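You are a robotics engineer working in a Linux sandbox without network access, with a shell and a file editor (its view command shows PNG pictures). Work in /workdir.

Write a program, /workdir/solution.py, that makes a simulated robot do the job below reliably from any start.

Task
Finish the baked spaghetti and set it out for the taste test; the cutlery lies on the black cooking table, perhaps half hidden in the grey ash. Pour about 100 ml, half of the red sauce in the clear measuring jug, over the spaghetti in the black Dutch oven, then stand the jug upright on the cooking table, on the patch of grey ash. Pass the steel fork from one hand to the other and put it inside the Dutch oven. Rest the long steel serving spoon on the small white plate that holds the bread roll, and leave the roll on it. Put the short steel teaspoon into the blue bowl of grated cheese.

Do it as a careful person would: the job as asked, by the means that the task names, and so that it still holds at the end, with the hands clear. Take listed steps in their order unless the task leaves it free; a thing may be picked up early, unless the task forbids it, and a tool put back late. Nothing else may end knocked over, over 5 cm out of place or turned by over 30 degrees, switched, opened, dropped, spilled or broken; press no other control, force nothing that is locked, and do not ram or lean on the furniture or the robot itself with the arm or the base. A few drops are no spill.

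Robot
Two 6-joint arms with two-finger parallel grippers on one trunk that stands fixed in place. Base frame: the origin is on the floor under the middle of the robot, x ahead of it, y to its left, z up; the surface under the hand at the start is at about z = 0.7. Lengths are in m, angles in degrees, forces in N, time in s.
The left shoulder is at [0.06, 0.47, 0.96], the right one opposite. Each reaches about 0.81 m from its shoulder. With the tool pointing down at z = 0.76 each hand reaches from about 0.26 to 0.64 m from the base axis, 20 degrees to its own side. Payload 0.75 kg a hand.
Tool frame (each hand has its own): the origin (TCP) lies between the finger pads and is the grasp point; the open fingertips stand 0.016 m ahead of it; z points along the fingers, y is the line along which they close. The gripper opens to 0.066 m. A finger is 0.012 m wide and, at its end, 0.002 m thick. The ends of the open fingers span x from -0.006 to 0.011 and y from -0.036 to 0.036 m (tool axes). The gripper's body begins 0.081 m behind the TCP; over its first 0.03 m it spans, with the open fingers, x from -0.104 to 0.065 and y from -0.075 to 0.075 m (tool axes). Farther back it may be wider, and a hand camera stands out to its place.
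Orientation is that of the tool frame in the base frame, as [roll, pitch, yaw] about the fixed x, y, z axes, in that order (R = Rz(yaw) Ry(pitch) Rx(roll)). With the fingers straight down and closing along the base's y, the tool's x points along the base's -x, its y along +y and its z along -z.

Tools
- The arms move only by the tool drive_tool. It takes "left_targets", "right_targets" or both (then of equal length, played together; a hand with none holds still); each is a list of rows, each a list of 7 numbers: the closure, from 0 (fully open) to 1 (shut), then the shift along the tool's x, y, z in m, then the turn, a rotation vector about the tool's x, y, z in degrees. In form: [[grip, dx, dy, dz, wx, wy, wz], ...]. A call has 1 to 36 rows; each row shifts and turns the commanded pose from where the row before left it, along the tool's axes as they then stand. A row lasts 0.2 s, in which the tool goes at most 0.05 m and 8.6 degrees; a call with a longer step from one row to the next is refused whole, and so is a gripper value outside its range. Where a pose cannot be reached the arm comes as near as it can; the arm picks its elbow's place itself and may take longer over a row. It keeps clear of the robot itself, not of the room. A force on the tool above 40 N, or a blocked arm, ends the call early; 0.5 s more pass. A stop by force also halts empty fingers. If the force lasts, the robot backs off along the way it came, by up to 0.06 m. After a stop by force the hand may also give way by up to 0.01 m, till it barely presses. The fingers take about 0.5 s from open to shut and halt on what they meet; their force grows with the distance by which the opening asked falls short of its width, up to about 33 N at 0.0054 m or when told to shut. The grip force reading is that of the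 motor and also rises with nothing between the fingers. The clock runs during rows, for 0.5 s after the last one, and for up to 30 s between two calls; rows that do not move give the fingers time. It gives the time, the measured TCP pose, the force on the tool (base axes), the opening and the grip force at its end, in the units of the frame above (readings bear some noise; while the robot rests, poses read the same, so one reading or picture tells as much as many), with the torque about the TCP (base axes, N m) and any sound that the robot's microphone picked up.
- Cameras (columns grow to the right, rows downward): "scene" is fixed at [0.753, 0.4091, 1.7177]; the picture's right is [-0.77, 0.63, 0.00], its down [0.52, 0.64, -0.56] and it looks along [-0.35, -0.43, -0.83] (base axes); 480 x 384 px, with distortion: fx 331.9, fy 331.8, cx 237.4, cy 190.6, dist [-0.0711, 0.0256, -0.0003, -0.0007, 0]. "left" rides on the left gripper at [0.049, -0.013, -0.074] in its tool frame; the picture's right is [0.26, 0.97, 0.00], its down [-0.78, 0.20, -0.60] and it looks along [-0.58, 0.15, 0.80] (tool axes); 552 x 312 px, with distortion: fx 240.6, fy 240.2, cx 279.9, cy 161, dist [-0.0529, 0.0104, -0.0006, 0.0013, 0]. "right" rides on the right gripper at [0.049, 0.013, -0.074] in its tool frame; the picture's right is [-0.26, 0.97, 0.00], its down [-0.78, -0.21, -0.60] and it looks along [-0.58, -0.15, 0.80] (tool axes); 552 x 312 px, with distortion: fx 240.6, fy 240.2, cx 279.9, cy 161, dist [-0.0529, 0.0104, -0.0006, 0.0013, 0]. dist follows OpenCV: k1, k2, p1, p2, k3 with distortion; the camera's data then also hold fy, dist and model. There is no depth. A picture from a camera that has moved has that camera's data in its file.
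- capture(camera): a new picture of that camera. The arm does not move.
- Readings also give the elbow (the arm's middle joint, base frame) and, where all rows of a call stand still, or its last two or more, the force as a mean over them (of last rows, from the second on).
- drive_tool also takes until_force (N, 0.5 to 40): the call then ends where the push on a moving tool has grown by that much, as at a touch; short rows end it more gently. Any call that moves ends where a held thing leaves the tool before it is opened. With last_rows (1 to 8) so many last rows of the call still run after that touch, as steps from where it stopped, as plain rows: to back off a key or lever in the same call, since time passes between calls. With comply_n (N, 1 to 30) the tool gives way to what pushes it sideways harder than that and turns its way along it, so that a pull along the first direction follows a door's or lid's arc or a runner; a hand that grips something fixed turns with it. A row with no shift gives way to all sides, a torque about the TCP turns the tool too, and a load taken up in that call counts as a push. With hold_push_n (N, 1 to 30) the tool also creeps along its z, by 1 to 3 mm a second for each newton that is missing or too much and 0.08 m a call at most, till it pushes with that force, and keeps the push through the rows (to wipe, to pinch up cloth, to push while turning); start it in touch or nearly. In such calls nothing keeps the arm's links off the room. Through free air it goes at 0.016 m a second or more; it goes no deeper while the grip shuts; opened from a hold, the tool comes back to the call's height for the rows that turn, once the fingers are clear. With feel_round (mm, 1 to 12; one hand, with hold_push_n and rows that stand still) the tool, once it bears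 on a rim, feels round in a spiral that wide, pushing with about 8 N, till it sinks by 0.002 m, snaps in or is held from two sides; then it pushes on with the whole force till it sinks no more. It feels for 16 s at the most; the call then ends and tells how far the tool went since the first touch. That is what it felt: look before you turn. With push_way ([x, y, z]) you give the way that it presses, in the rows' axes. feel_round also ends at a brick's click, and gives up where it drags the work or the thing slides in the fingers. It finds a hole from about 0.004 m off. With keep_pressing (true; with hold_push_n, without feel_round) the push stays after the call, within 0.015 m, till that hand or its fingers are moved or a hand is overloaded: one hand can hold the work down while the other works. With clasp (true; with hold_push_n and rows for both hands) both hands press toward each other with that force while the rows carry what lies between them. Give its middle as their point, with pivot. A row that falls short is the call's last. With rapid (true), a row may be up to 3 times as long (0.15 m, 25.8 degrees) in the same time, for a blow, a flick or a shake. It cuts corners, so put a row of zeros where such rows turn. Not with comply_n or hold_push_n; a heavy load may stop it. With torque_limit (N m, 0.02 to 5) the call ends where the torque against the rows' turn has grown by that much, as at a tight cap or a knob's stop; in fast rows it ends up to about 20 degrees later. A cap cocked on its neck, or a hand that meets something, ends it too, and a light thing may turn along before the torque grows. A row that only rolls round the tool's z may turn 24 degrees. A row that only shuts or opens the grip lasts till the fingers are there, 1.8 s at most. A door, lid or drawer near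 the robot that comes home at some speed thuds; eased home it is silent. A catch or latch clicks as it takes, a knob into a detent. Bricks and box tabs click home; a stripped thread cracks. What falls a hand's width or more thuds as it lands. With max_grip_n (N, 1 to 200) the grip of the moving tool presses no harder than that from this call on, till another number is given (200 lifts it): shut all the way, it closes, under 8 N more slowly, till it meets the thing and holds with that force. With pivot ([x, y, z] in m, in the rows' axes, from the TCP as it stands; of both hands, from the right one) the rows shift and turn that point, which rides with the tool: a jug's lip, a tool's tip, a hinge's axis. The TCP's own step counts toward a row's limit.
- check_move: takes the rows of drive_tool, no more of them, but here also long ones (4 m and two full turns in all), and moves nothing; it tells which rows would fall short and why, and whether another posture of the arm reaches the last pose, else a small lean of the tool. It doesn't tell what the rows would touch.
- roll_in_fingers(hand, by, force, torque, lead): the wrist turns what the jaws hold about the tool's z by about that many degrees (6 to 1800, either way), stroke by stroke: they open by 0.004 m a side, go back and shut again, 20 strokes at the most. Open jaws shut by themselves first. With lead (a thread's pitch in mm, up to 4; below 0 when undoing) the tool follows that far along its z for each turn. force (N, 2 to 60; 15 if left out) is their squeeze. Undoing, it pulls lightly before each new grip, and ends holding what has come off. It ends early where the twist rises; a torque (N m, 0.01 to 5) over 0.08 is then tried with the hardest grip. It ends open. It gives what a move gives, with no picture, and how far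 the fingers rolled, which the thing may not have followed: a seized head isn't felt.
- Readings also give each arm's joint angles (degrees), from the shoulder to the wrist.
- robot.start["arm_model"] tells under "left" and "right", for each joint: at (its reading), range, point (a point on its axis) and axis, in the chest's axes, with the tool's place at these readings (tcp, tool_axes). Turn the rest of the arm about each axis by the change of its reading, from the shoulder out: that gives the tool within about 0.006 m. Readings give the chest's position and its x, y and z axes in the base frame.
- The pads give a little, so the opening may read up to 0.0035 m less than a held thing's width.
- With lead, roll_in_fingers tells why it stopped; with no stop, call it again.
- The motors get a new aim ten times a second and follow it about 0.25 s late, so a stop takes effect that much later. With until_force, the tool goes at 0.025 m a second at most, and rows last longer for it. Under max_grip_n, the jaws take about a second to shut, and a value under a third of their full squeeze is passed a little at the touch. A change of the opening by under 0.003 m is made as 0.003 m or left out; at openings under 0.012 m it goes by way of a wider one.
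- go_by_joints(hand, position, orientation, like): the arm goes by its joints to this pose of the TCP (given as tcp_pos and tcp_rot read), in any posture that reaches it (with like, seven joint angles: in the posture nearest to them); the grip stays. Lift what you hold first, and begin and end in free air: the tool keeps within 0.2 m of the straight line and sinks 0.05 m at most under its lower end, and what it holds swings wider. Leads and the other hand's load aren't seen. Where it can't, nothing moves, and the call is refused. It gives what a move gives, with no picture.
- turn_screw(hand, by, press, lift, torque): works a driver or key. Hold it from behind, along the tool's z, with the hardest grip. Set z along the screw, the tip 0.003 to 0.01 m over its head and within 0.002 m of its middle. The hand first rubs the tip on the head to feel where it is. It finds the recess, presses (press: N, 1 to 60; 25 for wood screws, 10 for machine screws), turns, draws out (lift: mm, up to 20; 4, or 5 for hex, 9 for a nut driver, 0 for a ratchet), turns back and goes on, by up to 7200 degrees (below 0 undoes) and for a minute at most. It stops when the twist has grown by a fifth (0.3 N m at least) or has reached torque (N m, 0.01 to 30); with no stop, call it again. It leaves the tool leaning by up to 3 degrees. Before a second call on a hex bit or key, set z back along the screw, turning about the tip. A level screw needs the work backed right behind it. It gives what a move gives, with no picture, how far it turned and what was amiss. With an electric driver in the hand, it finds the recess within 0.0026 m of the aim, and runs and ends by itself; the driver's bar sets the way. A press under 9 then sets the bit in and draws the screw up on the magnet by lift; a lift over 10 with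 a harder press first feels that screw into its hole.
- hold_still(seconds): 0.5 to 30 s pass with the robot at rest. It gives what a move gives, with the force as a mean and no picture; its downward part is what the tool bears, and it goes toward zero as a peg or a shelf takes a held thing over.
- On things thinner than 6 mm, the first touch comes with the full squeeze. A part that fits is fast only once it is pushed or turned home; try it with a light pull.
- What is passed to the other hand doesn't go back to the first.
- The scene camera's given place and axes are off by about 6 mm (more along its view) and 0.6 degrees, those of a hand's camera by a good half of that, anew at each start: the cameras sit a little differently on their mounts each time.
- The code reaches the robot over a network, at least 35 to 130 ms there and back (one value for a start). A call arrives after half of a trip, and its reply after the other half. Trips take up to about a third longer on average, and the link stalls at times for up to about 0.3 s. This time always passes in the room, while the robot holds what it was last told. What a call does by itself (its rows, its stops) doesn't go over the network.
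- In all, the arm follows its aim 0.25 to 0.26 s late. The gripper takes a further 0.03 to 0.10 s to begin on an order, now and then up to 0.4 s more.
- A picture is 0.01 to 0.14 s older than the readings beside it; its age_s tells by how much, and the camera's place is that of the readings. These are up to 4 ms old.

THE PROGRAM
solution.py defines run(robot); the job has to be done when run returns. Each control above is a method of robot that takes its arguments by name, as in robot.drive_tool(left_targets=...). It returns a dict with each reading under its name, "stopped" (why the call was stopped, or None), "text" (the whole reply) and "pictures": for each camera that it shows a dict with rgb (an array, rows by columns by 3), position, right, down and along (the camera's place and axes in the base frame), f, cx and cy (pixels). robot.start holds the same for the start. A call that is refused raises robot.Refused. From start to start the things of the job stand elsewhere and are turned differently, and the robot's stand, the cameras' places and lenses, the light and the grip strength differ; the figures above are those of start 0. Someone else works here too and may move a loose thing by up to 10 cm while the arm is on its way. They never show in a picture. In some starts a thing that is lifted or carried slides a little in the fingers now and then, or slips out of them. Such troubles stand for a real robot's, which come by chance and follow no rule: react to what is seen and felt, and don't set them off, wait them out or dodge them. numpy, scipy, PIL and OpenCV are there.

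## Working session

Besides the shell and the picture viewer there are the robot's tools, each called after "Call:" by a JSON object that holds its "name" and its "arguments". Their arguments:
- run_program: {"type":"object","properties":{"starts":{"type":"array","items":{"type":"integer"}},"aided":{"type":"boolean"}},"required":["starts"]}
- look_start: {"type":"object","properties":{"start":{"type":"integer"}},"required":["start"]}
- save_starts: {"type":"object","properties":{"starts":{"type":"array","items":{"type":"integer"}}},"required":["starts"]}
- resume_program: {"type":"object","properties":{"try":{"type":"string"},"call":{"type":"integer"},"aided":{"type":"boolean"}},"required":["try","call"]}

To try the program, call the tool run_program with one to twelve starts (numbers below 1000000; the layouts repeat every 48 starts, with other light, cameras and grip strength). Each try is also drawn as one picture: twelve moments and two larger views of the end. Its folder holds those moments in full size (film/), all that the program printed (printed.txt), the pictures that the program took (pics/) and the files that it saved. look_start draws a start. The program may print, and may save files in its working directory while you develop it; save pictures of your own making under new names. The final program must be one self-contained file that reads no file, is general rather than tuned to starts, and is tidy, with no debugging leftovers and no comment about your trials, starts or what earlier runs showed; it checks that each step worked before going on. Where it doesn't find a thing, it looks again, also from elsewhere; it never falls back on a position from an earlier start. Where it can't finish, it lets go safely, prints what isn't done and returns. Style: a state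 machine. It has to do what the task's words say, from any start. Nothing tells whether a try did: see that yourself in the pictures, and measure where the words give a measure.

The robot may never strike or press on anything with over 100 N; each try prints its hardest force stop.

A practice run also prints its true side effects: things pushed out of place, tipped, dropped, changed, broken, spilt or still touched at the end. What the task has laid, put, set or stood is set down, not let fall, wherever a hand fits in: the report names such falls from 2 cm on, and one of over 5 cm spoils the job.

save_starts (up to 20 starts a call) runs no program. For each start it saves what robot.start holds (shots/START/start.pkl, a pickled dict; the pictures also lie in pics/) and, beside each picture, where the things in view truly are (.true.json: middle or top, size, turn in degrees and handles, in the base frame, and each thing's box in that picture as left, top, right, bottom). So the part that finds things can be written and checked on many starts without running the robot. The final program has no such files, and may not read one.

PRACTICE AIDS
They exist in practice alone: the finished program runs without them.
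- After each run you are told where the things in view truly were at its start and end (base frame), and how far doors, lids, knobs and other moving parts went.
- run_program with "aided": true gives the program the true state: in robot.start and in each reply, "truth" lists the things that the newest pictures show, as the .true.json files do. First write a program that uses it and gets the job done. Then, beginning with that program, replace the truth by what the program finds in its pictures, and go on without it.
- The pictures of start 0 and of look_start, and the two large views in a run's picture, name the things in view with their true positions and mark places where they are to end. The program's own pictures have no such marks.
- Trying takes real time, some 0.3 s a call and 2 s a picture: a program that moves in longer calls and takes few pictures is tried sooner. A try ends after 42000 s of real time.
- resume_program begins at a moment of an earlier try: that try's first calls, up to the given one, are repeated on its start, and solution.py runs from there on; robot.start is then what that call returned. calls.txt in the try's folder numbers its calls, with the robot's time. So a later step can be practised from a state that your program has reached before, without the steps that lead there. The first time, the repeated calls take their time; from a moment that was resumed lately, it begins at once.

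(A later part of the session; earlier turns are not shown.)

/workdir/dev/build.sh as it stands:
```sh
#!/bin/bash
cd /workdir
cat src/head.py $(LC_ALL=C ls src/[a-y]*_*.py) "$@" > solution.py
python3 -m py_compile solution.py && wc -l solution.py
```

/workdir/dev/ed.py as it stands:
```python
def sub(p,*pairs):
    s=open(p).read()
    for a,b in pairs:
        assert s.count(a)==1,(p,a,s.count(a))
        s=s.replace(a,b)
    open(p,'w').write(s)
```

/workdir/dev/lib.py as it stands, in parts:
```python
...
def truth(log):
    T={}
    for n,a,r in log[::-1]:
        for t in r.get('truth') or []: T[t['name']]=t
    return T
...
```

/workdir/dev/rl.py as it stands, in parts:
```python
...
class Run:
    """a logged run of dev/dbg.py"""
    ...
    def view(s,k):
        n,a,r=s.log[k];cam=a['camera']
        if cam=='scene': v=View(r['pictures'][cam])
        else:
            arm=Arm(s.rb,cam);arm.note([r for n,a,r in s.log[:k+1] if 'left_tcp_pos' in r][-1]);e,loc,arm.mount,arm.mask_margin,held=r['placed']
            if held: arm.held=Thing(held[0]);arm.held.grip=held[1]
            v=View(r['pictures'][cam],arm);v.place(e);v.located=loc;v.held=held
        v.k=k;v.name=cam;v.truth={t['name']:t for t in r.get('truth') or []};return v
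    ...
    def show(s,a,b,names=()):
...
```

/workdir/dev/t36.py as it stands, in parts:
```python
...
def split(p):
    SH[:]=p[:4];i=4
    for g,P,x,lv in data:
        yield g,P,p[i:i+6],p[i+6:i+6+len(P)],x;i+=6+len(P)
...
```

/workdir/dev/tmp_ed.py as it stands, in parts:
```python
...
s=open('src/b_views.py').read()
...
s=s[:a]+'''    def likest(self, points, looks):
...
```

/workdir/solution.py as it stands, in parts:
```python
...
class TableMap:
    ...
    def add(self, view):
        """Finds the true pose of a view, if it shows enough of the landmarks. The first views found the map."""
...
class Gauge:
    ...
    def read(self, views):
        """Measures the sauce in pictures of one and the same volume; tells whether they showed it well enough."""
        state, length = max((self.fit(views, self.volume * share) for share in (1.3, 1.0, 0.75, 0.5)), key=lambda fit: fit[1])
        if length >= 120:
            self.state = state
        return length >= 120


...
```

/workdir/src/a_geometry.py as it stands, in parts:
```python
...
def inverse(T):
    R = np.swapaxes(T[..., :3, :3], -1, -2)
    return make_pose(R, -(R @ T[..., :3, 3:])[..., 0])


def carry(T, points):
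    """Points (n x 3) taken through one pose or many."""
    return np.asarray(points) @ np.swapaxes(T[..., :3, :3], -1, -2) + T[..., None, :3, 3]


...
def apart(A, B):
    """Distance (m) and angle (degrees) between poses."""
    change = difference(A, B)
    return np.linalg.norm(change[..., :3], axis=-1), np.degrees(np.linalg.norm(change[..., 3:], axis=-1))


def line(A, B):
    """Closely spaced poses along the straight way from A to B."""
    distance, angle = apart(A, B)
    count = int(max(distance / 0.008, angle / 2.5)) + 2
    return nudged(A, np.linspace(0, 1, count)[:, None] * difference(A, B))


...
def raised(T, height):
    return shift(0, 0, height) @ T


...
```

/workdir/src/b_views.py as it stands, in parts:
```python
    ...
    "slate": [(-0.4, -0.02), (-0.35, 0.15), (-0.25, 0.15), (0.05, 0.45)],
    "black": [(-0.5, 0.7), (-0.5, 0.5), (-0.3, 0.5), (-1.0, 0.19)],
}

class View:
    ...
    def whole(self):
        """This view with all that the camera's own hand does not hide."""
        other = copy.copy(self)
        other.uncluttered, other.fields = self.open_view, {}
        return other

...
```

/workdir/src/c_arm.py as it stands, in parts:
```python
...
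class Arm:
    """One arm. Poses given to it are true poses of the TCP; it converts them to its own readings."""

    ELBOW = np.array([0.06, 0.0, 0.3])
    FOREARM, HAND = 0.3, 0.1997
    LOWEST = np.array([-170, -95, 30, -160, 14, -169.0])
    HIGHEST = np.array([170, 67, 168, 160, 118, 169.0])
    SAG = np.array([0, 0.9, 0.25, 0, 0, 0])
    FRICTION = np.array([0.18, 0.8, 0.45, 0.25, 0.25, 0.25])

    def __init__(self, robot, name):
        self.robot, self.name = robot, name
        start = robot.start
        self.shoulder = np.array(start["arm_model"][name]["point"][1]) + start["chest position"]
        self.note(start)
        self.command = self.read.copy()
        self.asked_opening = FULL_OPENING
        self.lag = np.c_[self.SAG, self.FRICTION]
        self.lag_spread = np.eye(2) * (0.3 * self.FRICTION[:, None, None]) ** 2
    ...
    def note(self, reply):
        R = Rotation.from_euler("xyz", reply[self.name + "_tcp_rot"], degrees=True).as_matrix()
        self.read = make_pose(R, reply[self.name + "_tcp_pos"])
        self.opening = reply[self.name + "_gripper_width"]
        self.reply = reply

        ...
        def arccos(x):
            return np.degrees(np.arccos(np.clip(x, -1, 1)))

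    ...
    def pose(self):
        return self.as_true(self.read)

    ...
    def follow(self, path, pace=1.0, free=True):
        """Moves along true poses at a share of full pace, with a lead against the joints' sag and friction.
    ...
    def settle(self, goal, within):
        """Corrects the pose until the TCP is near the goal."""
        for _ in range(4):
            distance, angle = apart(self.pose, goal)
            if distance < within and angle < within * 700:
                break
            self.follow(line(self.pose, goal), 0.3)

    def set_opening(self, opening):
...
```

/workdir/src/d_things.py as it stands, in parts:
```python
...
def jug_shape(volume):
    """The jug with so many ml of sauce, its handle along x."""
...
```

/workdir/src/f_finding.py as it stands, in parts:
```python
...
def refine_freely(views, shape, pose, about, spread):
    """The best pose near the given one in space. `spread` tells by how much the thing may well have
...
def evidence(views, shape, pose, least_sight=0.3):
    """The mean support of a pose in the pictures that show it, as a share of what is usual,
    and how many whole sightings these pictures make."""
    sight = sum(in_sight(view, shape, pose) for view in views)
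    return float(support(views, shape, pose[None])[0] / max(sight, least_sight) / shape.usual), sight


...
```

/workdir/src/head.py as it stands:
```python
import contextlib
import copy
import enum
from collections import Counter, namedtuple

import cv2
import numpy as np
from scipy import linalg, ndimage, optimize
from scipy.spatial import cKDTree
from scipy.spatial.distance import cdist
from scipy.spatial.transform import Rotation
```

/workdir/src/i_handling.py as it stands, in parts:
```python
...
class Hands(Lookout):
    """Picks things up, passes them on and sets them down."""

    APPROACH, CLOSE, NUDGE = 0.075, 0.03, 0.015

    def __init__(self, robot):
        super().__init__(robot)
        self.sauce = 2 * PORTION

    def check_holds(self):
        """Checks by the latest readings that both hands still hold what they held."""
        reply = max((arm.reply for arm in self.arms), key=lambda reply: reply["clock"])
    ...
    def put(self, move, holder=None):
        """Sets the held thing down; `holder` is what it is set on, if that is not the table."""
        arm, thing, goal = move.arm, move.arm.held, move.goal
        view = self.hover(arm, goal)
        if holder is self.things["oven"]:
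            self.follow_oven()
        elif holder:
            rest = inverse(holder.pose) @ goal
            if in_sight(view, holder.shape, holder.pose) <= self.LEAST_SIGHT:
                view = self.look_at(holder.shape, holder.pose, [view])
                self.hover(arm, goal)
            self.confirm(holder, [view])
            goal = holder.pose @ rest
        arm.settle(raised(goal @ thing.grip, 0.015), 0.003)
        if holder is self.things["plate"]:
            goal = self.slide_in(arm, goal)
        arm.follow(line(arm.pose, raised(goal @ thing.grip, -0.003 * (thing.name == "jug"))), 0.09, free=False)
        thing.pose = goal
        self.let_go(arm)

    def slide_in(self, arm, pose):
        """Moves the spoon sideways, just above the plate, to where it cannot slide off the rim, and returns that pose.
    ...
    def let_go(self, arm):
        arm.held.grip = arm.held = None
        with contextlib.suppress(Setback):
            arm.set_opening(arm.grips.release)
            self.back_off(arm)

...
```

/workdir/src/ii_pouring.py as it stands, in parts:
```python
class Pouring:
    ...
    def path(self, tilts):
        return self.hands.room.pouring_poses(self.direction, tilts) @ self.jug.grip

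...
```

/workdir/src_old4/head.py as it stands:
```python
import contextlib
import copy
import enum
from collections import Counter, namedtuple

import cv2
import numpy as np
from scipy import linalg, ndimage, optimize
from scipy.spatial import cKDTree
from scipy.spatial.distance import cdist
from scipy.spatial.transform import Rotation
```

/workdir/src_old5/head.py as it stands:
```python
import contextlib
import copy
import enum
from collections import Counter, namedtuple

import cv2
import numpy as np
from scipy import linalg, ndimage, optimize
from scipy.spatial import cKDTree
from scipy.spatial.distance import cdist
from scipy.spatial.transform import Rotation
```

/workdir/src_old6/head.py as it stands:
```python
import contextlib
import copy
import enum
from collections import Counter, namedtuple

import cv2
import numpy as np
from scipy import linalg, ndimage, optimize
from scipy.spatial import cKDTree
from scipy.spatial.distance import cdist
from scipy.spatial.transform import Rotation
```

```bash
cd /workdir; cat dev/t71.py; cat dev/rl.py; cat dev/dbg.py; cat dev/nopour.py; cat dev/rec.py; ls runs | tail -40 | tr '\n' ' '
```

```text
from rl import *
TN={'jug':'measuring jug'}
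res={}
for run in sys.argv[1:]:
    R=Run(run);off={};o=''
    for k,(n,a,r) in enumerate(R.log):
        if n=='mark':
            m=r
            if r['tag']=='<grasp':
                for h in r['held']:
                    if h and r['things'][h][1] is not None and h in last: off[h]=last[h]-carry(r['things'][h][0],[[.015*(h=='jug'),0,SHAPES[h].height/2]])[0] if h not in off or 'pass' not in st else off[h]
            if r['tag'][0]=='>' and r['tag'][1:] in [s.value for s in State]: st=r['tag']
            continue
        if n!='capture' or 'placed' not in r: continue
        T={t['name']:t for t in r.get('truth') or []};last={h:np.array(T[TN.get(h,h)]['centre']) for h in ('jug',*CUTLERY) if TN.get(h,h) in T}
        held=r['placed'][4]
        if held and held[0] in last and held[0] in off and st!='>pour':
            v=R.view(k);h=held[0];p=v.true_tool@inverse(held[1]);d=last[h]-off[h]-carry(p,[[.015*(h=='jug'),0,SHAPES[h].height/2]])[0];dt=v.true_tool[:3,:3].T@d*1e3
            tilt=np.degrees(np.arccos(abs(p[2,2])));tt=T[TN.get(h,h)]['tilt'];tt=min(tt,180-tt)
            res.setdefault((h,v.name[0]),[]).append(np.r_[dt,tt-tilt])
            if np.linalg.norm(dt)>9 or abs(tt-tilt)>7: o+=f' {k}{h[:3]}{v.name[0]}{np.round(dt).astype(int)}t{tt:.0f}/{tilt:.0f}'
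    if o: print(run[2:].replace('start',''),o)
for k,r in res.items(): r=np.array(r);print(k,len(r),'median',np.median(r,0),'mad',np.median(abs(r-np.median(r,0)),0)*1.48)
from lib import *
class Run:
    """a logged run of dev/dbg.py"""
    def __init__(s,run):
        s.log=load_log(run);s.rb=FakeRobot(s.log[0][2]);s.marks=[(k,r['tag']) for k,(n,a,r) in enumerate(s.log) if n=='mark']
    def find(s,tag,n=0): return [k for k,t in s.marks if t==tag][n]
    def arms(s,k):
        arms=[Arm(s.rb,n) for n in('left','right')]
        m=[r for n,a,r in s.log[:k+1] if n=='mark'][-1];rd=[r for n,a,r in s.log[:k+1] if 'left_tcp_pos' in r][-1]
        for a,mo,w in zip(arms,m['mount'],m['w']): a.note(rd);a.mount=mo;a.error_weights=w;a.mask_margin=7
        return arms,m
    def room(s,k):
        arms,m=s.arms(k);P=Planner(arms);P.table.pose=m['table']
        for n,(p,g,d) in m['things'].items(): t=P.things[n];t.pose,t.grip,t.done=p,g,d
        for a,h in zip(arms,m['held']):
            if h: a.held=P.things[h];a.grips=GRIPS[h]
        P.ash=m['ash'];return P
    def view(s,k):
        n,a,r=s.log[k];cam=a['camera']
        if cam=='scene': v=View(r['pictures'][cam])
        else:
            arm=Arm(s.rb,cam);arm.note([r for n,a,r in s.log[:k+1] if 'left_tcp_pos' in r][-1]);e,loc,arm.mount,arm.mask_margin,held=r['placed']
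            if held: arm.held=Thing(held[0]);arm.held.grip=held[1]
            v=View(r['pictures'][cam],arm);v.place(e);v.located=loc;v.held=held
        v.k=k;v.name=cam;v.truth={t['name']:t for t in r.get('truth') or []};return v
    def snaps(s,a=0,b=None): return [k for k in range(a,b or len(s.log)) if s.log[k][0]=='capture']
    def views(s,a=0,b=None): return [s.view(k) for k in s.snaps(a,b)]
    def show(s,a,b,names=()):
        for k in range(a,min(b,len(s.log))):
            n,arg,r=s.log[k]
            if n=='mark': print(k,r['tag']);continue
            t=' '.join(f"{t['name'][:7]}{np.round(np.array(t['centre'])*1e3).astype(int)}t{t.get('tilt')}y{t.get('yaw')}" for t in r.get('truth') or [] if t['name'] in names)
            if n=='capture': print(k,'cap',arg['camera'][0],int(r.get('placed',(0,0))[1]),t);continue
            h='left' if 'left_targets' in arg or arg.get('hand')=='left' else 'right'
            print(k,n[:4],h[0],len(arg.get(h+'_targets',[])),np.round(np.array(r[h+'_tcp_pos'])*1e3).astype(int),np.round(r[h+'_force']).astype(int),r[h+'_gripper_width'],r['stopped'] or '',r['text'].split('sound')[1][:60] if 'sound' in r['text'] else '')
import time,traceback
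def run(robot):
    robot=Rec(robot);job=Job(robot);W=job.hands;robot.marks=[];t0=time.time()
    def mark(tag):
        robot.log.append(('mark',{},dict(tag=tag,things={k:(None if t.pose is None else t.pose.copy(),None if t.grip is None else t.grip.copy(),t.done) for k,t in W.things.items()},
            held=[a.held and a.held.name for a in W.arms],pose=[a.pose for a in W.arms],mount=[a.mount for a in W.arms],w=[a.error_weights for a in W.arms],table=W.room.table.pose,ash=W.ash,sauce=W.sauce,
            lag=[a.lag.copy() for a in W.arms],strength={k:t.strength for k,t in W.things.items()})))
    def hook(o,n):
        f=getattr(o,n)
        def g(*a,**k):
            mark('>'+n)
            r=f(*a,**k);mark('<'+n);return r
        setattr(o,n,g)
    for s in State:
        if s.value: hook(job,s.value)
    for n in ('take','put','grasp','let_go','verify','confirm','follow_oven'): hook(W,n)
    snap=W.snap
    def snap2(arm):
        v=snap(arm);robot.log[-1][2]['placed']=(v.error.copy(),v.located,arm.mount.copy(),arm.mask_margin,arm.held and (arm.held.name,arm.held.grip.copy()));return v
    W.snap=snap2
    try: job.run()
    except Exception: print(traceback.format_exc()[-900:])
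    finally:
        print(' '.join(''.join(w[:2] for w in r['tag'][1:].split('_')) for n,a,r in robot.log if n=='mark' and r['tag'][0]=='>' and r['tag'][1:] in [s.value for s in State]),f'left {W.sauce:.0f} keep {job.sauce_to_keep or 0:.0f} real {time.time()-t0:.0f}')
        robot.save()
def _fake(self,amount):
    self.hands.sauce-=amount
Pouring.pour_off=_fake
import pickle,time
class Rec:
    def __init__(s,robot):
        s.r=robot;s.start=robot.start;s.Refused=robot.Refused;s.log=[('start',{},s.cl(robot.start))]
    def cl(s,r): return {k:(v if k!='pictures' else {c:dict(p) for c,p in v.items()}) for k,v in r.items()}
    def __getattr__(s,n):
        def f(**k):
            r=getattr(s.r,n)(**k); s.log.append((n,k,dict(s.cl(r),wall=time.time()))); return r
        return f
    def save(s): pickle.dump(s.log,open('log.pkl','wb'))
np.set_printoptions(precision=1,suppress=True,linewidth=220)
021_start10 021_start18 021_start2 021_start26 021_start29 021_start3 021_start4 021_start41 021_start5 021_start6 021_start7 021_start9 022_start1 022_start10 022_start11 022_start13 022_start14 022_start29 022_start3 022_start41 022_start5 022_start7 022_start8 022_start9 023_start9 024_start9 025_start9 026_start9 027_start53 027_start55 027_start57 027_start63 027_start64 027_start65 027_start67 027_start72 027_start73 027_start81 027_start83 027_start89 
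```

```bash
cd /workdir; export OMP_NUM_THREADS=1 OPENBLAS_NUM_THREADS=1; cat > dev/t72.py <<'E'
# in-hand re-measurement of the jug at hover
from rl import *
import time
for run in sys.argv[1:]:
    R=Run(run);o=''
    for k,(n,a,r) in enumerate(R.log):
        if n=='mark':
            m=r
            if r['tag'][0]=='>' and r['tag'][1:] in [s.value for s in State]: st=r['tag']
            continue
        if n!='capture' or 'placed' not in r: continue
        held=r['placed'][4]
        if held and held[0]=='jug' and st!='>pour' and m['tag']=='>put':
            v=R.view(k).whole();p=v.true_tool@inverse(held[1])
            vol=m['sauce'] if '019' in run else 200
            sh=jug_shape(vol);t0=time.time()
            q=refine_freely([v],sh,p,v.true_tool,(0.006,0.002,0.014,0,4,0))
            d=(inverse(v.true_tool)@q-inverse(v.true_tool)@p)[:3,3]*1e3
            e0,e1=evidence([v],sh,p)[0],evidence([v],sh,q)[0]
            o+=f' | {k}{v.name[0]}{"P" if v.arm.opening>.03 else "w"} {np.round(d).astype(int)} a{apart(p,q)[1]:.0f} {e0:.2f}>{e1:.2f}'
    print(run[2:].replace('start',''),o)
E
cd dev; python3 t72.py $(cd ../runs; ls -d 027* 019*) 2>&1 | tail -30
```

```text
9_0 
9_12 
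9_18 
9_23 
9_3 
9_36 
7_53  | 102rP [ 0 -1  0] a0 0.83>0.93 | 141lw [ 2 -2  2] a1 0.68>1.09
7_55  | 136rP [ 0 -1 -1] a1 0.65>0.91 | 176lw [-16  -1  13] a2 0.45>1.07
7_57  | 69rP [ 0 -1  9] a1 0.73>0.96 | 100lw [-1 -3  2] a1 0.75>1.20 | 167lw [ 8  1 -2] a4 0.50>1.11
7_63  | 91lw [ 5 -1 29] a1 0.57>1.06 | 103lw [15  1 23] a5 0.36>1.17 | 113lw [25  3 23] a10 0.29>1.39 | 122lw [42 -2 26] a16 -0.02>1.03 | 201rP [ 1  1 -2] a1 0.80>0.94 | 234lw [-3  0  0] a0 0.68>1.09
7_64  | 105rP [ 1  0 -1] a2 1.00>1.17 | 144lw [-2 -1  5] a0 0.94>1.22
7_65  | 125lw [ 3 -3 -1] a1 0.88>1.38 | 174rP [ 0  0 -1] a1 0.83>1.01 | 205lw [-2  1  0] a0 1.00>1.19
7_67  | 93lw [1 1 1] a1 1.24>1.27 | 144rP [1 0 0] a1 0.83>1.03 | 183lw [1 1 2] a0 1.12>1.24
7_72  | 128rP [ 0 -2  6] a2 0.71>1.03 | 165lw [ 2 -2  4] a1 0.55>1.15
7_73  | 68rP [ 2 -2  3] a3 0.90>1.01 | 104lw [ 4  0 -2] a1 0.81>1.20
7_81  | 106lw [-3 -2  4] a1 1.03>1.27 | 156rP [-1  1 -3] a3 0.73>1.04 | 193lw [-7 -4  8] a3 0.63>1.06
7_83  | 141rP [ 1 -3  2] a0 0.72>0.89 | 174lw [-3 -1  1] a1 0.72>1.08
7_89  | 130lw [ 2 -2 -3] a1 0.93>1.28 | 177rP [1 0 0] a1 0.86>1.06 | 211lw [-3 -2  5] a1 1.23>1.44
```

```bash
cd /workdir; export OMP_NUM_THREADS=1 OPENBLAS_NUM_THREADS=1; cat > dev/t72.py <<'E'
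# in-hand re-measurement of the jug at hover
from rl import *
import time
E=[]
for run in sys.argv[1:]:
    R=Run(run);o=''
    for k,(n,a,r) in enumerate(R.log):
        if n=='mark':
            m=r
            if r['tag'][0]=='>' and r['tag'][1:] in [s.value for s in State]: st=r['tag']
            continue
        if n!='capture' or 'placed' not in r: continue
        held=r['placed'][4]
        if held and held[0]=='jug' and st!='>pour' and m['tag']=='>put':
            v=R.view(k).whole();p=v.true_tool@inverse(held[1])
            vol=m['sauce'] if '019' in run else 200
            sh=jug_shape(vol);t0=time.time()
            q=refine_freely([v],sh,p,v.true_tool,(0.006,0.002,0.014,0,4,0))
            t=v.truth.get('measuring jug')
            if not t: continue
            err=lambda P:(carry(P,[[.015,0,.0725]])[0]-t['centre'])*1e3
            tl=lambda P:np.degrees(np.arccos(P[2,2]))
            e0,e1=evidence([v],sh,p)[0],evidence([v],sh,q)[0]
            E.append(np.r_[err(p),err(q)])
            o+=f' | {k}{v.name[0]}{"P" if v.arm.opening>.03 else "w"} {np.round(err(p)).astype(int)}>{np.round(err(q)).astype(int)} t{t["tilt"]}/{tl(p):.0f}>{tl(q):.0f} {e0:.2f}>{e1:.2f}'
    print(run[2:].replace('start',''),o.replace('  ',' '))
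E=np.array(E);print(np.median(E,0),np.median(abs(E-np.median(E,0)),0)*1.48)
E
cd dev; python3 t72.py $(cd ../runs; ls -d 027* 022*) 2>&1 | tail -30
```

```text
2_1  | 167rP [-7 4 -2]>[-4 6 -3] t1/0>1 0.79>0.99 | 200lw [-8 5 -1]>[-12  5 -11] t1/0>3 0.55>0.79
2_10  | 80rP [ 0 7 -1]>[ 2 9 -3] t1/0>2 0.75>0.85 | 116lw [-4 5 -3]>[-1 8 -4] t2/0>0 0.62>1.17
2_11  | 130rP [ 3 -2 4]>[ 2 -1 -6] t4/1>2 0.66>0.89 | 166lw [ 4 -6 8]>[ 5 -3 0] t1/0>1 0.43>1.01
2_13  | 136rP [-1 3 1]>[ 2 1 -4] t3/0>3 0.53>0.82 | 171lw [0 0 0]>[-4 -1 -2] t1/1>2 0.66>0.92
2_14  | 136rP [3 1 2]>[ 2 7 -2] t1/1>2 0.57>0.86 | 171lw [-1 6 0]>[2 5 0] t1/1>1 0.69>1.04
2_29  | 106rP [-2 2 -3]>[-1 1 -2] t2/1>1 0.92>1.07 | 173lw [-5 5 0]>[-6 1 -3] t0/0>0 0.86>1.12
2_3  | 117rP [ 2 -1 2]>[ 4 3 -7] t2/0>2 0.73>0.98 | 152lw [ 1 -2 -1]>[ 0 -1 -4] t1/1>1 0.79>1.28
2_41  | 83lw [ 2 -5 -2]>[ 7 -13 -27] t1/1>3 0.86>0.91 | 137rP [-1 -5 -1]>[-1 -5 2] t1/0>1 0.66>0.87 | 171lw [ 4 -8 1]>[ 4 -10 -1] t0/1>0 1.39>1.51
2_5  | 102rP [-4 1 -2]>[-2 1 -2] t1/0>1 0.80>0.94 | 167lw [-2 2 0]>[-7 -3 -9] t1/1>1 0.87>1.12
2_7  | 133rP [3 2 2]>[ 5 2 -4] t3/0>0 0.76>0.93 | 183lw [ 9 -2 3]>[ 7 -4 2] t1/1>0 0.88>1.05
2_8  | 105rP [-1 -2 -2]>[-2 -1 -2] t0/1>1 0.81>0.97 | 140lw [ 2 1 -1]>[ 1 -4 -2] t0/1>1 0.53>1.22
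2_9  | 68rP [ 2 4 -1]>[2 3 0] t1/0>1 0.86>1.02 | 103lw [-1 5 -4]>[-2 8 -7] t1/1>1 0.82>1.29
7_53  | 102rP [-3 1 -1]>[-2 1 -1] t1/1>0 0.83>0.93 | 141lw [-5 -3 -1]>[-5 1 -4] t1/0>1 0.68>1.09
7_55  | 136rP [5 0 0]>[6 0 1] t1/1>1 0.65>0.91 | 176lw [ 9 4 -1]>[ 0 -5 -15] t0/0>2 0.45>1.07
7_57  | 69rP [1 3 5]>[ 1 2 -4] t3/0>1 0.73>0.96 | 100lw [ 2 4 -2]>[ 6 4 -3] t2/3>3 0.75>1.20 | 167lw [ 6 -2 -1]>[4 1 0] t2/0>4 0.50>1.11
7_63  | 91lw [ 4 -4 24]>[ 4 -1 -5] t1/0>1 0.57>1.06 | 103lw [ 3 -11 22]>[ 5 -1 -1] t9/3>7 0.36>1.17 | 113lw [ 7 -20 20]>[ 9 -6 -5] t15/1>12 0.29>1.39 | 122lw [ 14 -32 17]>[ 10 -9 -15] t28/1>17 -0.02>1.03 | 201rP [ 4 1 -4]>[ 3 1 -1] t2/1>2 0.80>0.94 | 234lw [ 5 2 -1]>[ 2 0 -1] t1/0>0 0.68>1.09
7_64  | 105rP [ 2 -4 -2]>[ 2 -5 -1] t1/1>2 1.00>1.17 | 144lw [ 5 -5 2]>[ 7 -3 -3] t1/0>1 0.94>1.22
7_65  | 125lw [ 4 3 -4]>[ 6 1 -2] t2/1>1 0.88>1.38 | 174rP [ 3 2 -1]>[2 3 0] t1/1>1 0.83>1.01 | 205lw [ 2 1 -2]>[ 2 3 -2] t0/0>0 1.00>1.19
7_67  | 93lw [-2 2 0]>[-1 1 -1] t0/1>2 1.24>1.27 | 144rP [-2 -1 -3]>[-3 -2 -3] t0/1>1 0.83>1.03 | 183lw [-3 2 1]>[-2 3 -1] t0/0>1 1.12>1.24
7_72  | 128rP [-7 2 -2]>[-5 4 -8] t1/0>2 0.71>1.03 | 165lw [-6 3 -6]>[-5 6 -9] t2/1>0 0.55>1.15
7_73  | 68rP [ 5 -6 -2]>[ 7 -4 -5] t1/0>3 0.90>1.01 | 104lw [ 7 -10 -2]>[ 10 -10  1] t1/0>1 0.81>1.20
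7_81  | 106lw [-9 1 0]>[-6 0 -4] t0/1>1 1.03>1.27 | 156rP [-6 3 -4]>[-9 1 0] t1/0>2 0.73>1.04 | 193lw [-12  5  0]>[-12 -1 -8] t1/1>1 0.63>1.06
7_83  | 141rP [-3 0 -1]>[ 0 0 -4] t1/1>1 0.72>0.89 | 174lw [-1 0 -1]>[ 2 -3 -2] t1/1>1 0.72>1.08
7_89  | 130lw [ 0 -4 -3]>[-2 -5 1] t2/2>3 0.93>1.28 | 177rP [-1 -6 0]>[ 0 -6 0] t1/0>2 0.86>1.06 | 211lw [ 4 -8 1]>[ 3 -10 -4] t0/0>1 1.23>1.44
[ 0.8  0.7 -1.   1.6  0.2 -2.5] [4.5 4.3 1.7 4.5 4.3 2.6]
```

```bash
cd /workdir/dev; export OMP_NUM_THREADS=1 OPENBLAS_NUM_THREADS=1; python3 - <<'E'
from rl import *
R=Run('027_start63');R.show(78,132,('measuring jug',))
E
cat ../runs/027_start63/printed.txt | head -20
```

```text
78 >confirm
79 <confirm
80 driv l 5 [242  12 823] [-1  0  5] 0.0355  
81 cap l 0 measuri[265 -30 772]t0y180.0
82 >confirm
83 <confirm
84 >grasp
85 driv l 1 [242  12 823] [-2 -1  7] 0.0033  
86 <grasp
87 driv l 6 [240  18 834] [  1   0 -14] 0.0033  
88 <take
89 >put
90 driv l 14 [239 -40 895] [-6 24 -5] 0.0037  
91 cap l 0 measuri[285 -36 819]t1y-119.0
92 driv l 7 [237 -43 849] [  1 -13  18] 0.0037  
93 driv l 3 [237 -44 849] [-2 -3 21] 0.0033  
94 driv l 3 [238 -45 849] [-11  21  18] 0.0033  
95 driv l 3 [238 -45 849] [-10  13  26] 0.0033  
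96 driv l 10 [238 -50 849] [-2  8 -3] 0.0033 stopped in row 9 (left hand): the force on the tool passed its limit at 43 N (the readings are from after the stop); the commanded pose is now the measured one 
97 go_b l 0 [238 -50 849] [-3  3 12] 0.0033  
98 >recover
99 <recover
100 >take_jug
101 >put
102 driv l 4 [242 -37 876] [ -1  -1 -13] 0.0037  
103 cap l 1 measuri[287 -24 801]t9y-119.0
104 driv l 6 [227 -50 844] [ -4 -16  29] 0.0048  
105 driv l 4 [227 -50 844] [ -5 -22  31] 0.0048  
106 driv l 4 [229 -48 845] [-2  8  1] 0.0044 stopped in row 4 (left hand): the force on the tool passed its limit at 40 N (the readings are from after the stop); the commanded pose is now the measured one 
107 go_b l 0 [230 -47 846] [-4 -4 12] 0.0044  
108 >recover
109 <recover
110 >take_jug
111 >put
112 driv l 4 [251 -34 885] [  0  -3 -13] 0.0033  
113 cap l 0 measuri[292 -12 813]t15y-117.0
114 driv l 7 [239 -42 841] [-2 -8 20] 0.0044  
115 driv l 8 [240 -45 833] [0 0 0] 0.0056 stopped in row 8 (left hand): the force on the tool passed its limit at 40 N (the readings are from after the stop); the commanded pose is now the measured one 
116 go_b l 0 [240 -45 833] [-3 -3  8] 0.0056  
117 >recover
118 <recover
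119 >take_jug
120 >put
121 driv l 5 [246 -39 892] [  0  -2 -12] 0.0037  
122 cap l 1 measuri[282  -5 823]t28y-118.0
123 driv l 8 [242 -38 836] [  2 -16  22] 0.0041  
124 driv l 3 [245 -36 838] [  8 -24  -4] 0.0037  
125 driv l 3 [243 -41 836] [-6 16  7] 0.0041  
126 driv l 3 [242 -38 838] [  8 -24  -5] 0.0041  
127 driv l 7 [241 -43 836] [-1  0 27] 0.0041  
128 >let_go
129 driv l 1 [241 -44 836] [-1  3 -1] 0.02  
130 driv l 9 [236 -39 909] [ 0 -1 -8] 0.02  
131 <let_go
TAKE_JUG: the left arm was stopped in row 9 (left hand): the force on the tool passed its limit at 43 N (the readings are from after the stop); the commanded pose is now the measured one
TAKE_JUG: the left arm was stopped in row 4 (left hand): the force on the tool passed its limit at 40 N (the readings are from after the stop); the commanded pose is now the measured one
TAKE_JUG: the left arm was stopped in row 8 (left hand): the force on the tool passed its limit at 40 N (the readings are from after the stop); the commanded pose is now the measured one
TAKE_JUG: the jug is not where it was
The job is done.
su maro maro taju re taju re taju re taju taju re se taju po stju stju ch tafo pafo lacu ch lacu ch lacu ch fi left 111 keep 110 real 990
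```

```bash
cd /workdir/dev; export OMP_NUM_THREADS=1 OPENBLAS_NUM_THREADS=1; cat > t73.py <<'E'
# descents of put: height over the goal and upward force after each call
from rl import *
D={}
for run in sys.argv[1:]:
    R=Run(run)
    for k,t in R.marks:
        if t!='>let_go': continue
        arms,m=R.arms(k)
        for a,h in zip(arms,m['held']):
            if not h: continue
            p,g,_=m['things'][h];goal=p@g;j=k-1;seq=[]
            while R.log[j][0]!='capture' or R.log[j][1]['camera']=='scene':
                n,arg,r=R.log[j]
                if n=='drive_tool' and a.name+'_targets' in arg:
                    a.note(r);seq.append(((a.pose[2,3]-goal[2,3])*1e3,r[a.name+'_force'][2],np.linalg.norm((a.pose-goal)[:2,3])*1e3))
                j-=1
            seq=seq[::-1]
            if len(seq)>=2: D.setdefault((h,a.name),[]).append((run,k,seq))
for key,L in D.items():
    f=np.array([s[0] for _,_,s in L]);l=np.array([s[-1] for _,_,s in L]);n=np.array([len(s) for _,_,s in L])
    q=lambda x:np.round(np.percentile(x,[0,10,50,90,100])).astype(int)
    print(key,len(L),'calls',q(n),'| first z',q(f[:,0]-15),'F',q(f[:,1]),'xy',q(f[:,2]),'| last z',q(l[:,0]),'F',q(l[:,1]),'xy',q(l[:,2]))
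    for run,k,s in L:
        if s[0][0]-15>5 or s[-1][0]>6: print('    ',run,k,np.round(s).astype(int).tolist())
E
python3 t73.py $(cd ../runs; ls -d 027* 022* 019*) 2>&1 | tail -40
```

```text
('jug', 'right') 30 calls [2 2 2 4 5] | first z [-3 -2 -1  1  2] F [1 2 2 3 4] xy [0 0 1 3 4] | last z [-3 -3 -1  4  6] F [ 2  3  7 10 12] xy [0 0 1 3 4]
('serving spoon', 'left') 36 calls [2 2 3 4 6] | first z [-6 -4 -1  1  5] F [4 4 6 7 8] xy [ 0  1  2 15 18] | last z [-1  0  1  2 11] F [ 2  4  7 10 17] xy [0 1 1 2 8]
     022_start3 260 [[20, 8, 3], [16, 7, 0], [1, 9, 1]]
     027_start63 347 [[16, 7, 16], [11, 8, 5], [11, 12, 7]]
('jug', 'left') 39 calls [2 2 2 4 5] | first z [-5 -3  0  2  3] F [-2  2  2  4 22] xy [0 0 1 2 4] | last z [-3 -2  0  2 11] F [ 2  5  7 14 27] xy [0 0 1 2 4]
     022_start11 169 [[15, 2, 1], [8, 16, 2]]
     027_start63 128 [[11, 22, 4], [13, -4, 7], [11, 7, 3], [13, -5, 4], [11, 27, 2]]
('fork', 'right') 27 calls [2 2 2 4 5] | first z [-3 -2 -1  0  1] F [3 5 6 7 7] xy [0 1 1 2 3] | last z [-2 -1  0  2  2] F [3 5 6 7 7] xy [0 0 1 2 2]
('teaspoon', 'left') 36 calls [2 2 2 3 4] | first z [-3 -2  0  1  3] F [3 4 6 7 8] xy [0 1 1 3 3] | last z [-3 -2  0  1  4] F [ 3  4  6  8 11] xy [0 0 1 2 4]
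('fork', 'left') 3 calls [2 2 3 4 4] | first z [-2 -2 -2 -1 -1] F [6 6 6 7 7] xy [0 0 1 3 3] | last z [0 0 1 1 1] F [ 6  6  7 13 14] xy [0 0 1 1 1]
('serving spoon', 'right') 2 calls [2 2 2 3 3] | first z [1 1 1 1 1] F [5 5 6 6 6] xy [ 1  2  8 14 15] | last z [0 0 2 3 3] F [4 4 6 8 8] xy [1 1 1 1 1]
```

```bash
cd /workdir; cat dev/ed.py; python3 - <<'E'
import sys;sys.path.insert(0,'dev')
from ed import sub
sub('src/c_arm.py','''        """Corrects the pose until the TCP is near the goal."""
        for _ in range(4):
            distance, angle = apart(self.pose, goal)
            if distance < within and angle < within * 700:
                break
            self.follow(line(self.pose, goal), 0.3)
''','''        """Corrects the pose until the TCP is near the goal. Returns False if something holds the hand up above it."""
        for _ in range(4):
            distance, angle = apart(self.pose, goal)
            if distance < within and angle < within * 700:
                break
            self.follow(line(self.pose, goal), 0.3)
            if self.pose[2, 3] > goal[2, 3] + within and self.reply[self.name + "_force"][2] > self.TOUCH:
                return False
        return True
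''')
sub('src/c_arm.py','''    FRICTION = np.array([0.18, 0.8, 0.45, 0.25, 0.25, 0.25])
''','''    FRICTION = np.array([0.18, 0.8, 0.45, 0.25, 0.25, 0.25])
    TOUCH = 14.0
''')
sub('src/i_handling.py','''        """Sets the held thing down; `holder` is what it is set on, if that is not the table."""
''','''        """Sets the held thing down; `holder` is what it is set on, if that is not the table.
        A thing that has slid in the fingers touches down early, and is then pushed no farther."""
''')
sub('src/i_handling.py','''        arm.settle(raised(goal @ thing.grip, 0.015), 0.003)
        if holder is self.things["plate"]:
            goal = self.slide_in(arm, goal)
        arm.follow(line(arm.pose, raised(goal @ thing.grip, -0.003 * (thing.name == "jug"))), 0.09, free=False)
        thing.pose = goal
        self.let_go(arm)
''','''        if arm.settle(raised(goal @ thing.grip, self.LAST_WAY), 0.003):
            if holder is self.things["plate"]:
                goal = self.slide_in(arm, goal)
            self.touch_down(arm, raised(goal @ thing.grip, -0.003 * (thing.name == "jug")))
        thing.pose = goal
        self.let_go(arm)

    def touch_down(self, arm, pose):
        """Lowers a hand slowly to a pose, or until its load stops it close above that."""
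        try:
            arm.follow(line(arm.pose, pose), 0.09, free=False)
        except Setback as setback:
            if not setback.blocked or apart(arm.pose, pose)[0] > 2 * self.LAST_WAY:
                raise
''')
sub('src/i_handling.py','APPROACH, CLOSE, NUDGE = 0.075, 0.03, 0.015','APPROACH, CLOSE, LAST_WAY, NUDGE = 0.075, 0.03, 0.015, 0.015')
E
sed -n 222,300p src/b_views.py
```

```text
def sub(p,*pairs):
    s=open(p).read()
    for a,b in pairs:
        assert s.count(a)==1,(p,a,s.count(a))
        s=s.replace(a,b)
    open(p,'w').write(s)
        ours = np.flatnonzero(best >= 0)
        if len(ours) < 12:
            return np.zeros((2, 0), int)
        _, agree = cv2.findHomography(points[ours, :2], self.points[best[ours], :2], cv2.RANSAC, 0.003, maxIters=5000)
        ours = ours[agree[:, 0] > 0] if agree is not None else ours[:0]
        return np.array([ours, best[ours]])

    def add(self, view):
        """Finds the true pose of a view, if it shows enough of the landmarks. The first views found the map."""
        points, looks, heights = self.features(view)
        ours, theirs = self.match(points, looks)
        if self.views and len(ours) < 16:
            return
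        if len(self.views) == self.FOUNDING_VIEWS + self.LATER_VIEWS:
            del self.views[self.FOUNDING_VIEWS], self.sightings[self.FOUNDING_VIEWS]
        new = np.setdiff1d(np.arange(len(points) if len(self.views) < self.FOUNDING_VIEWS else 0), ours)
        if len(self.points):
            crowd = cKDTree(self.points).query_ball_point(points[new], 0.01, return_length=True)
            new = new[crowd < 14]
        marks = np.r_[theirs, len(self.points) + np.arange(len(new))].astype(int)
        pixels = view.project(points[np.r_[ours, new].astype(int)])
        self.sightings.append((marks, view.slopes(pixels) if len(pixels) else pixels))
        self.points = np.vstack([self.points, points[new]])
        self.looks = np.vstack([self.looks, looks[new]])
        self.heights = np.r_[self.heights, heights[new]]
        self.views.append(view)
        view.located = True
        self.adjust()

    def adjust(self, rounds=6):
        views, count = self.views, len(self.views)
        seen_in = np.concatenate([np.full(len(marks), k) for k, (marks, _) in enumerate(self.sightings)])
        marks = np.concatenate([marks for marks, _ in self.sightings])
        slopes = np.vstack([slopes for _, slopes in self.sightings])
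        shared = np.bincount(marks)[marks] > 1
        used, mark = np.unique(marks[shared], return_inverse=True)
        which, slope = seen_in[shared], slopes[shared]
        focal = np.array([view.K[0, 0] for view in views])[which]
        prior = self.prior()
        for k in range(rounds if len(used) else 0):
            R = np.array([view.pose[:3, :3] for view in views])[which]
            eye = np.array([view.eye for view in views])[which]
            pivot = np.array([view.true_tool[:3, 3] for view in views])[which]
            X = self.points[used][mark]
            p = ((X - eye)[:, None] @ R)[:, 0]
            seen = p[:, :2] / p[:, 2:]
            miss = (slope - seen) * focal[:, None]
            scale = max(0.6, 20.0 / 4 ** k)
            weight = 1 / (1 + (miss ** 2).sum(1) / scale ** 2) / 0.6 ** 2
            by_point = (np.swapaxes(R[:, :, :2], 1, 2) - seen[:, :, None] * R[:, None, :, 2]) * (focal / p[:, 2])[:, None, None]
            by_view = np.concatenate([-by_point, np.cross(by_point, (X - pivot)[:, None])], 2)
            point_t = np.swapaxes(by_point, 1, 2) * weight[:, None, None]
            view_t = np.swapaxes(by_view, 1, 2) * weight[:, None, None]

            PP, gp = np.zeros((len(used), 3, 3)), np.zeros((len(used), 3))
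            VV, gv = np.zeros((count, 6, 6)), np.zeros((count, 6))
            VP = np.zeros((len(used), count, 6, 3))
            np.add.at(PP, mark, point_t @ by_point)
            np.add.at(gp, mark, (point_t @ miss[:, :, None])[..., 0])
            np.add.at(VV, which, view_t @ by_view)
            np.add.at(gv, which, (view_t @ miss[:, :, None])[..., 0])
            np.add.at(VP, (mark, which), view_t @ by_point)
            rise = self.heights[used] - self.points[used, 2]
            flat = self.LEVEL_SPREAD ** 2 / (self.LEVEL_SPREAD ** 2 + rise ** 2) ** 2
            plane = np.c_[self.points[used, :2], np.ones(len(used))]
            PP[:, 2, 2] += flat
            gp[:, 2] += flat * (plane @ np.linalg.solve(plane.T * flat @ plane, plane.T * flat @ rise))
            PP = np.linalg.inv(PP + np.eye(3))
            VP = VP.reshape(len(used), 6 * count, 3)
            reduced = VP @ PP
            errors = np.concatenate([view.error for view in views])
            H = linalg.block_diag(*VV) + prior - np.tensordot(reduced, VP, ((0, 2), (0, 2)))
            g = gv.ravel() - prior @ errors - np.tensordot(reduced, gp, ((0, 2), (0, 1)))
            change = np.linalg.solve(H, g)
            self.points[used] += (PP @ (gp - change @ VP)[:, :, None])[..., 0]
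            for view, step in zip(views, change.reshape(count, 6)):
                view.place(difference(view.tool, nudged(view.true_tool, step)))

        for view, (own, slopes) in zip(views, self.sightings):Traceback (most recent call last):
  File "<stdin>", line 3, in <module>
  File "/workdir/dev/ed.py", line 3, in sub
    for a,b in pairs:
        ^^^
ValueError: too many values to unpack (expected 2)
```

```bash
cd /workdir; dev/build.sh; python3 - <<'E'
import ast,re,collections
s=open('/workdir/solution.py').read()
t=ast.parse(s)
names=set()
for n in ast.walk(t):
    if isinstance(n,(ast.FunctionDef,ast.ClassDef)): names.add(n.name)
    if isinstance(n,ast.Name) and isinstance(n.ctx,ast.Store): names.add(n.id)
    if isinstance(n,ast.Attribute) and isinstance(n.ctx,ast.Store): names.add(n.attr)
    if isinstance(n,ast.alias): names.add((n.asname or n.name).split('.')[0])
    if isinstance(n,ast.arg): names.add(n.arg)
loads=collections.Counter()
for n in ast.walk(t):
    if isinstance(n,ast.Name) and isinstance(n.ctx,ast.Load): loads[n.id]+=1
    if isinstance(n,ast.Attribute) and isinstance(n.ctx,ast.Load): loads[n.attr]+=1
print([n for n in names if not loads[n]])
for c in 'sauce bread blue cheese pale slate black'.split(): print(c,s.count('"%s"'%c),end='; ')
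print(max(len(l) for l in s.splitlines()),len(s.splitlines()))
E
python3 -m pyflakes solution.py 2>&1 | head
```

```text
2300 solution.py
['check', '_', 'recover', 'stand_jug', 'finish', 'take_jug', 'pour', 'block', 'lay_cutlery', 'take_fork', 'make_room']
sauce 2; bread 4; blue 2; cheese 2; pale 7; slate 2; black 1; 147 2300
python3.13: No module named pyflakes
```

```bash
cd /workdir; python3 - <<'E'
import sys;sys.path.insert(0,'dev')
from ed import sub
sub('src/c_arm.py',('''        """Corrects the pose until the TCP is near the goal."""
        for _ in range(4):
            distance, angle = apart(self.pose, goal)
            if distance < within and angle < within * 700:
                break
            self.follow(line(self.pose, goal), 0.3)
''','''        """Corrects the pose until the TCP is near the goal. Returns False if something holds the hand up above it."""
        for _ in range(4):
            distance, angle = apart(self.pose, goal)
            if distance < within and angle < within * 700:
                break
            self.follow(line(self.pose, goal), 0.3)
            if self.pose[2, 3] > goal[2, 3] + within and self.reply[self.name + "_force"][2] > self.TOUCH:
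                return False
        return True
'''),('''    FRICTION = np.array([0.18, 0.8, 0.45, 0.25, 0.25, 0.25])
''','''    FRICTION = np.array([0.18, 0.8, 0.45, 0.25, 0.25, 0.25])
    TOUCH = 14.0
'''))
sub('src/i_handling.py',('''        """Sets the held thing down; `holder` is what it is set on, if that is not the table."""
''','''        """Sets the held thing down; `holder` is what it is set on, if that is not the table.
        A thing that has slid in the fingers touches down early, and is then pushed no farther."""
'''),('''        arm.settle(raised(goal @ thing.grip, 0.015), 0.003)
        if holder is self.things["plate"]:
            goal = self.slide_in(arm, goal)
        arm.follow(line(arm.pose, raised(goal @ thing.grip, -0.003 * (thing.name == "jug"))), 0.09, free=False)
        thing.pose = goal
        self.let_go(arm)
''','''        if arm.settle(raised(goal @ thing.grip, self.LAST_WAY), 0.003):
            if holder is self.things["plate"]:
                goal = self.slide_in(arm, goal)
            self.touch_down(arm, raised(goal @ thing.grip, -0.003 * (thing.name == "jug")))
        thing.pose = goal
        self.let_go(arm)

    def touch_down(self, arm, pose):
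        """Lowers a hand slowly to a pose, or until its load stops it close above that."""
        try:
            arm.follow(line(arm.pose, pose), 0.09, free=False)
        except Setback as setback:
            if not setback.blocked or apart(arm.pose, pose)[0] > 2 * self.LAST_WAY:
                raise
'''),('APPROACH, CLOSE, NUDGE = 0.075, 0.03, 0.015','APPROACH, CLOSE, LAST_WAY, NUDGE = 0.075, 0.03, 0.015, 0.015'))
sub('src/b_views.py',('''    "black": [(-0.5, 0.7), (-0.5, 0.5), (-0.3, 0.5), (-1.0, 0.19)],
''',''))
E
dev/build.sh dev/rec.py dev/nopour.py dev/dbg.py; python3 -c "
L=[20,21,22,27,28,30,31,32,34,37,38,39,40,42,43,44,45,46,47];print([n+96 for n in L])"
```

```text
2351 solution.py
[116, 117, 118, 123, 124, 126, 127, 128, 130, 133, 134, 135, 136, 138, 139, 140, 141, 142, 143]
```

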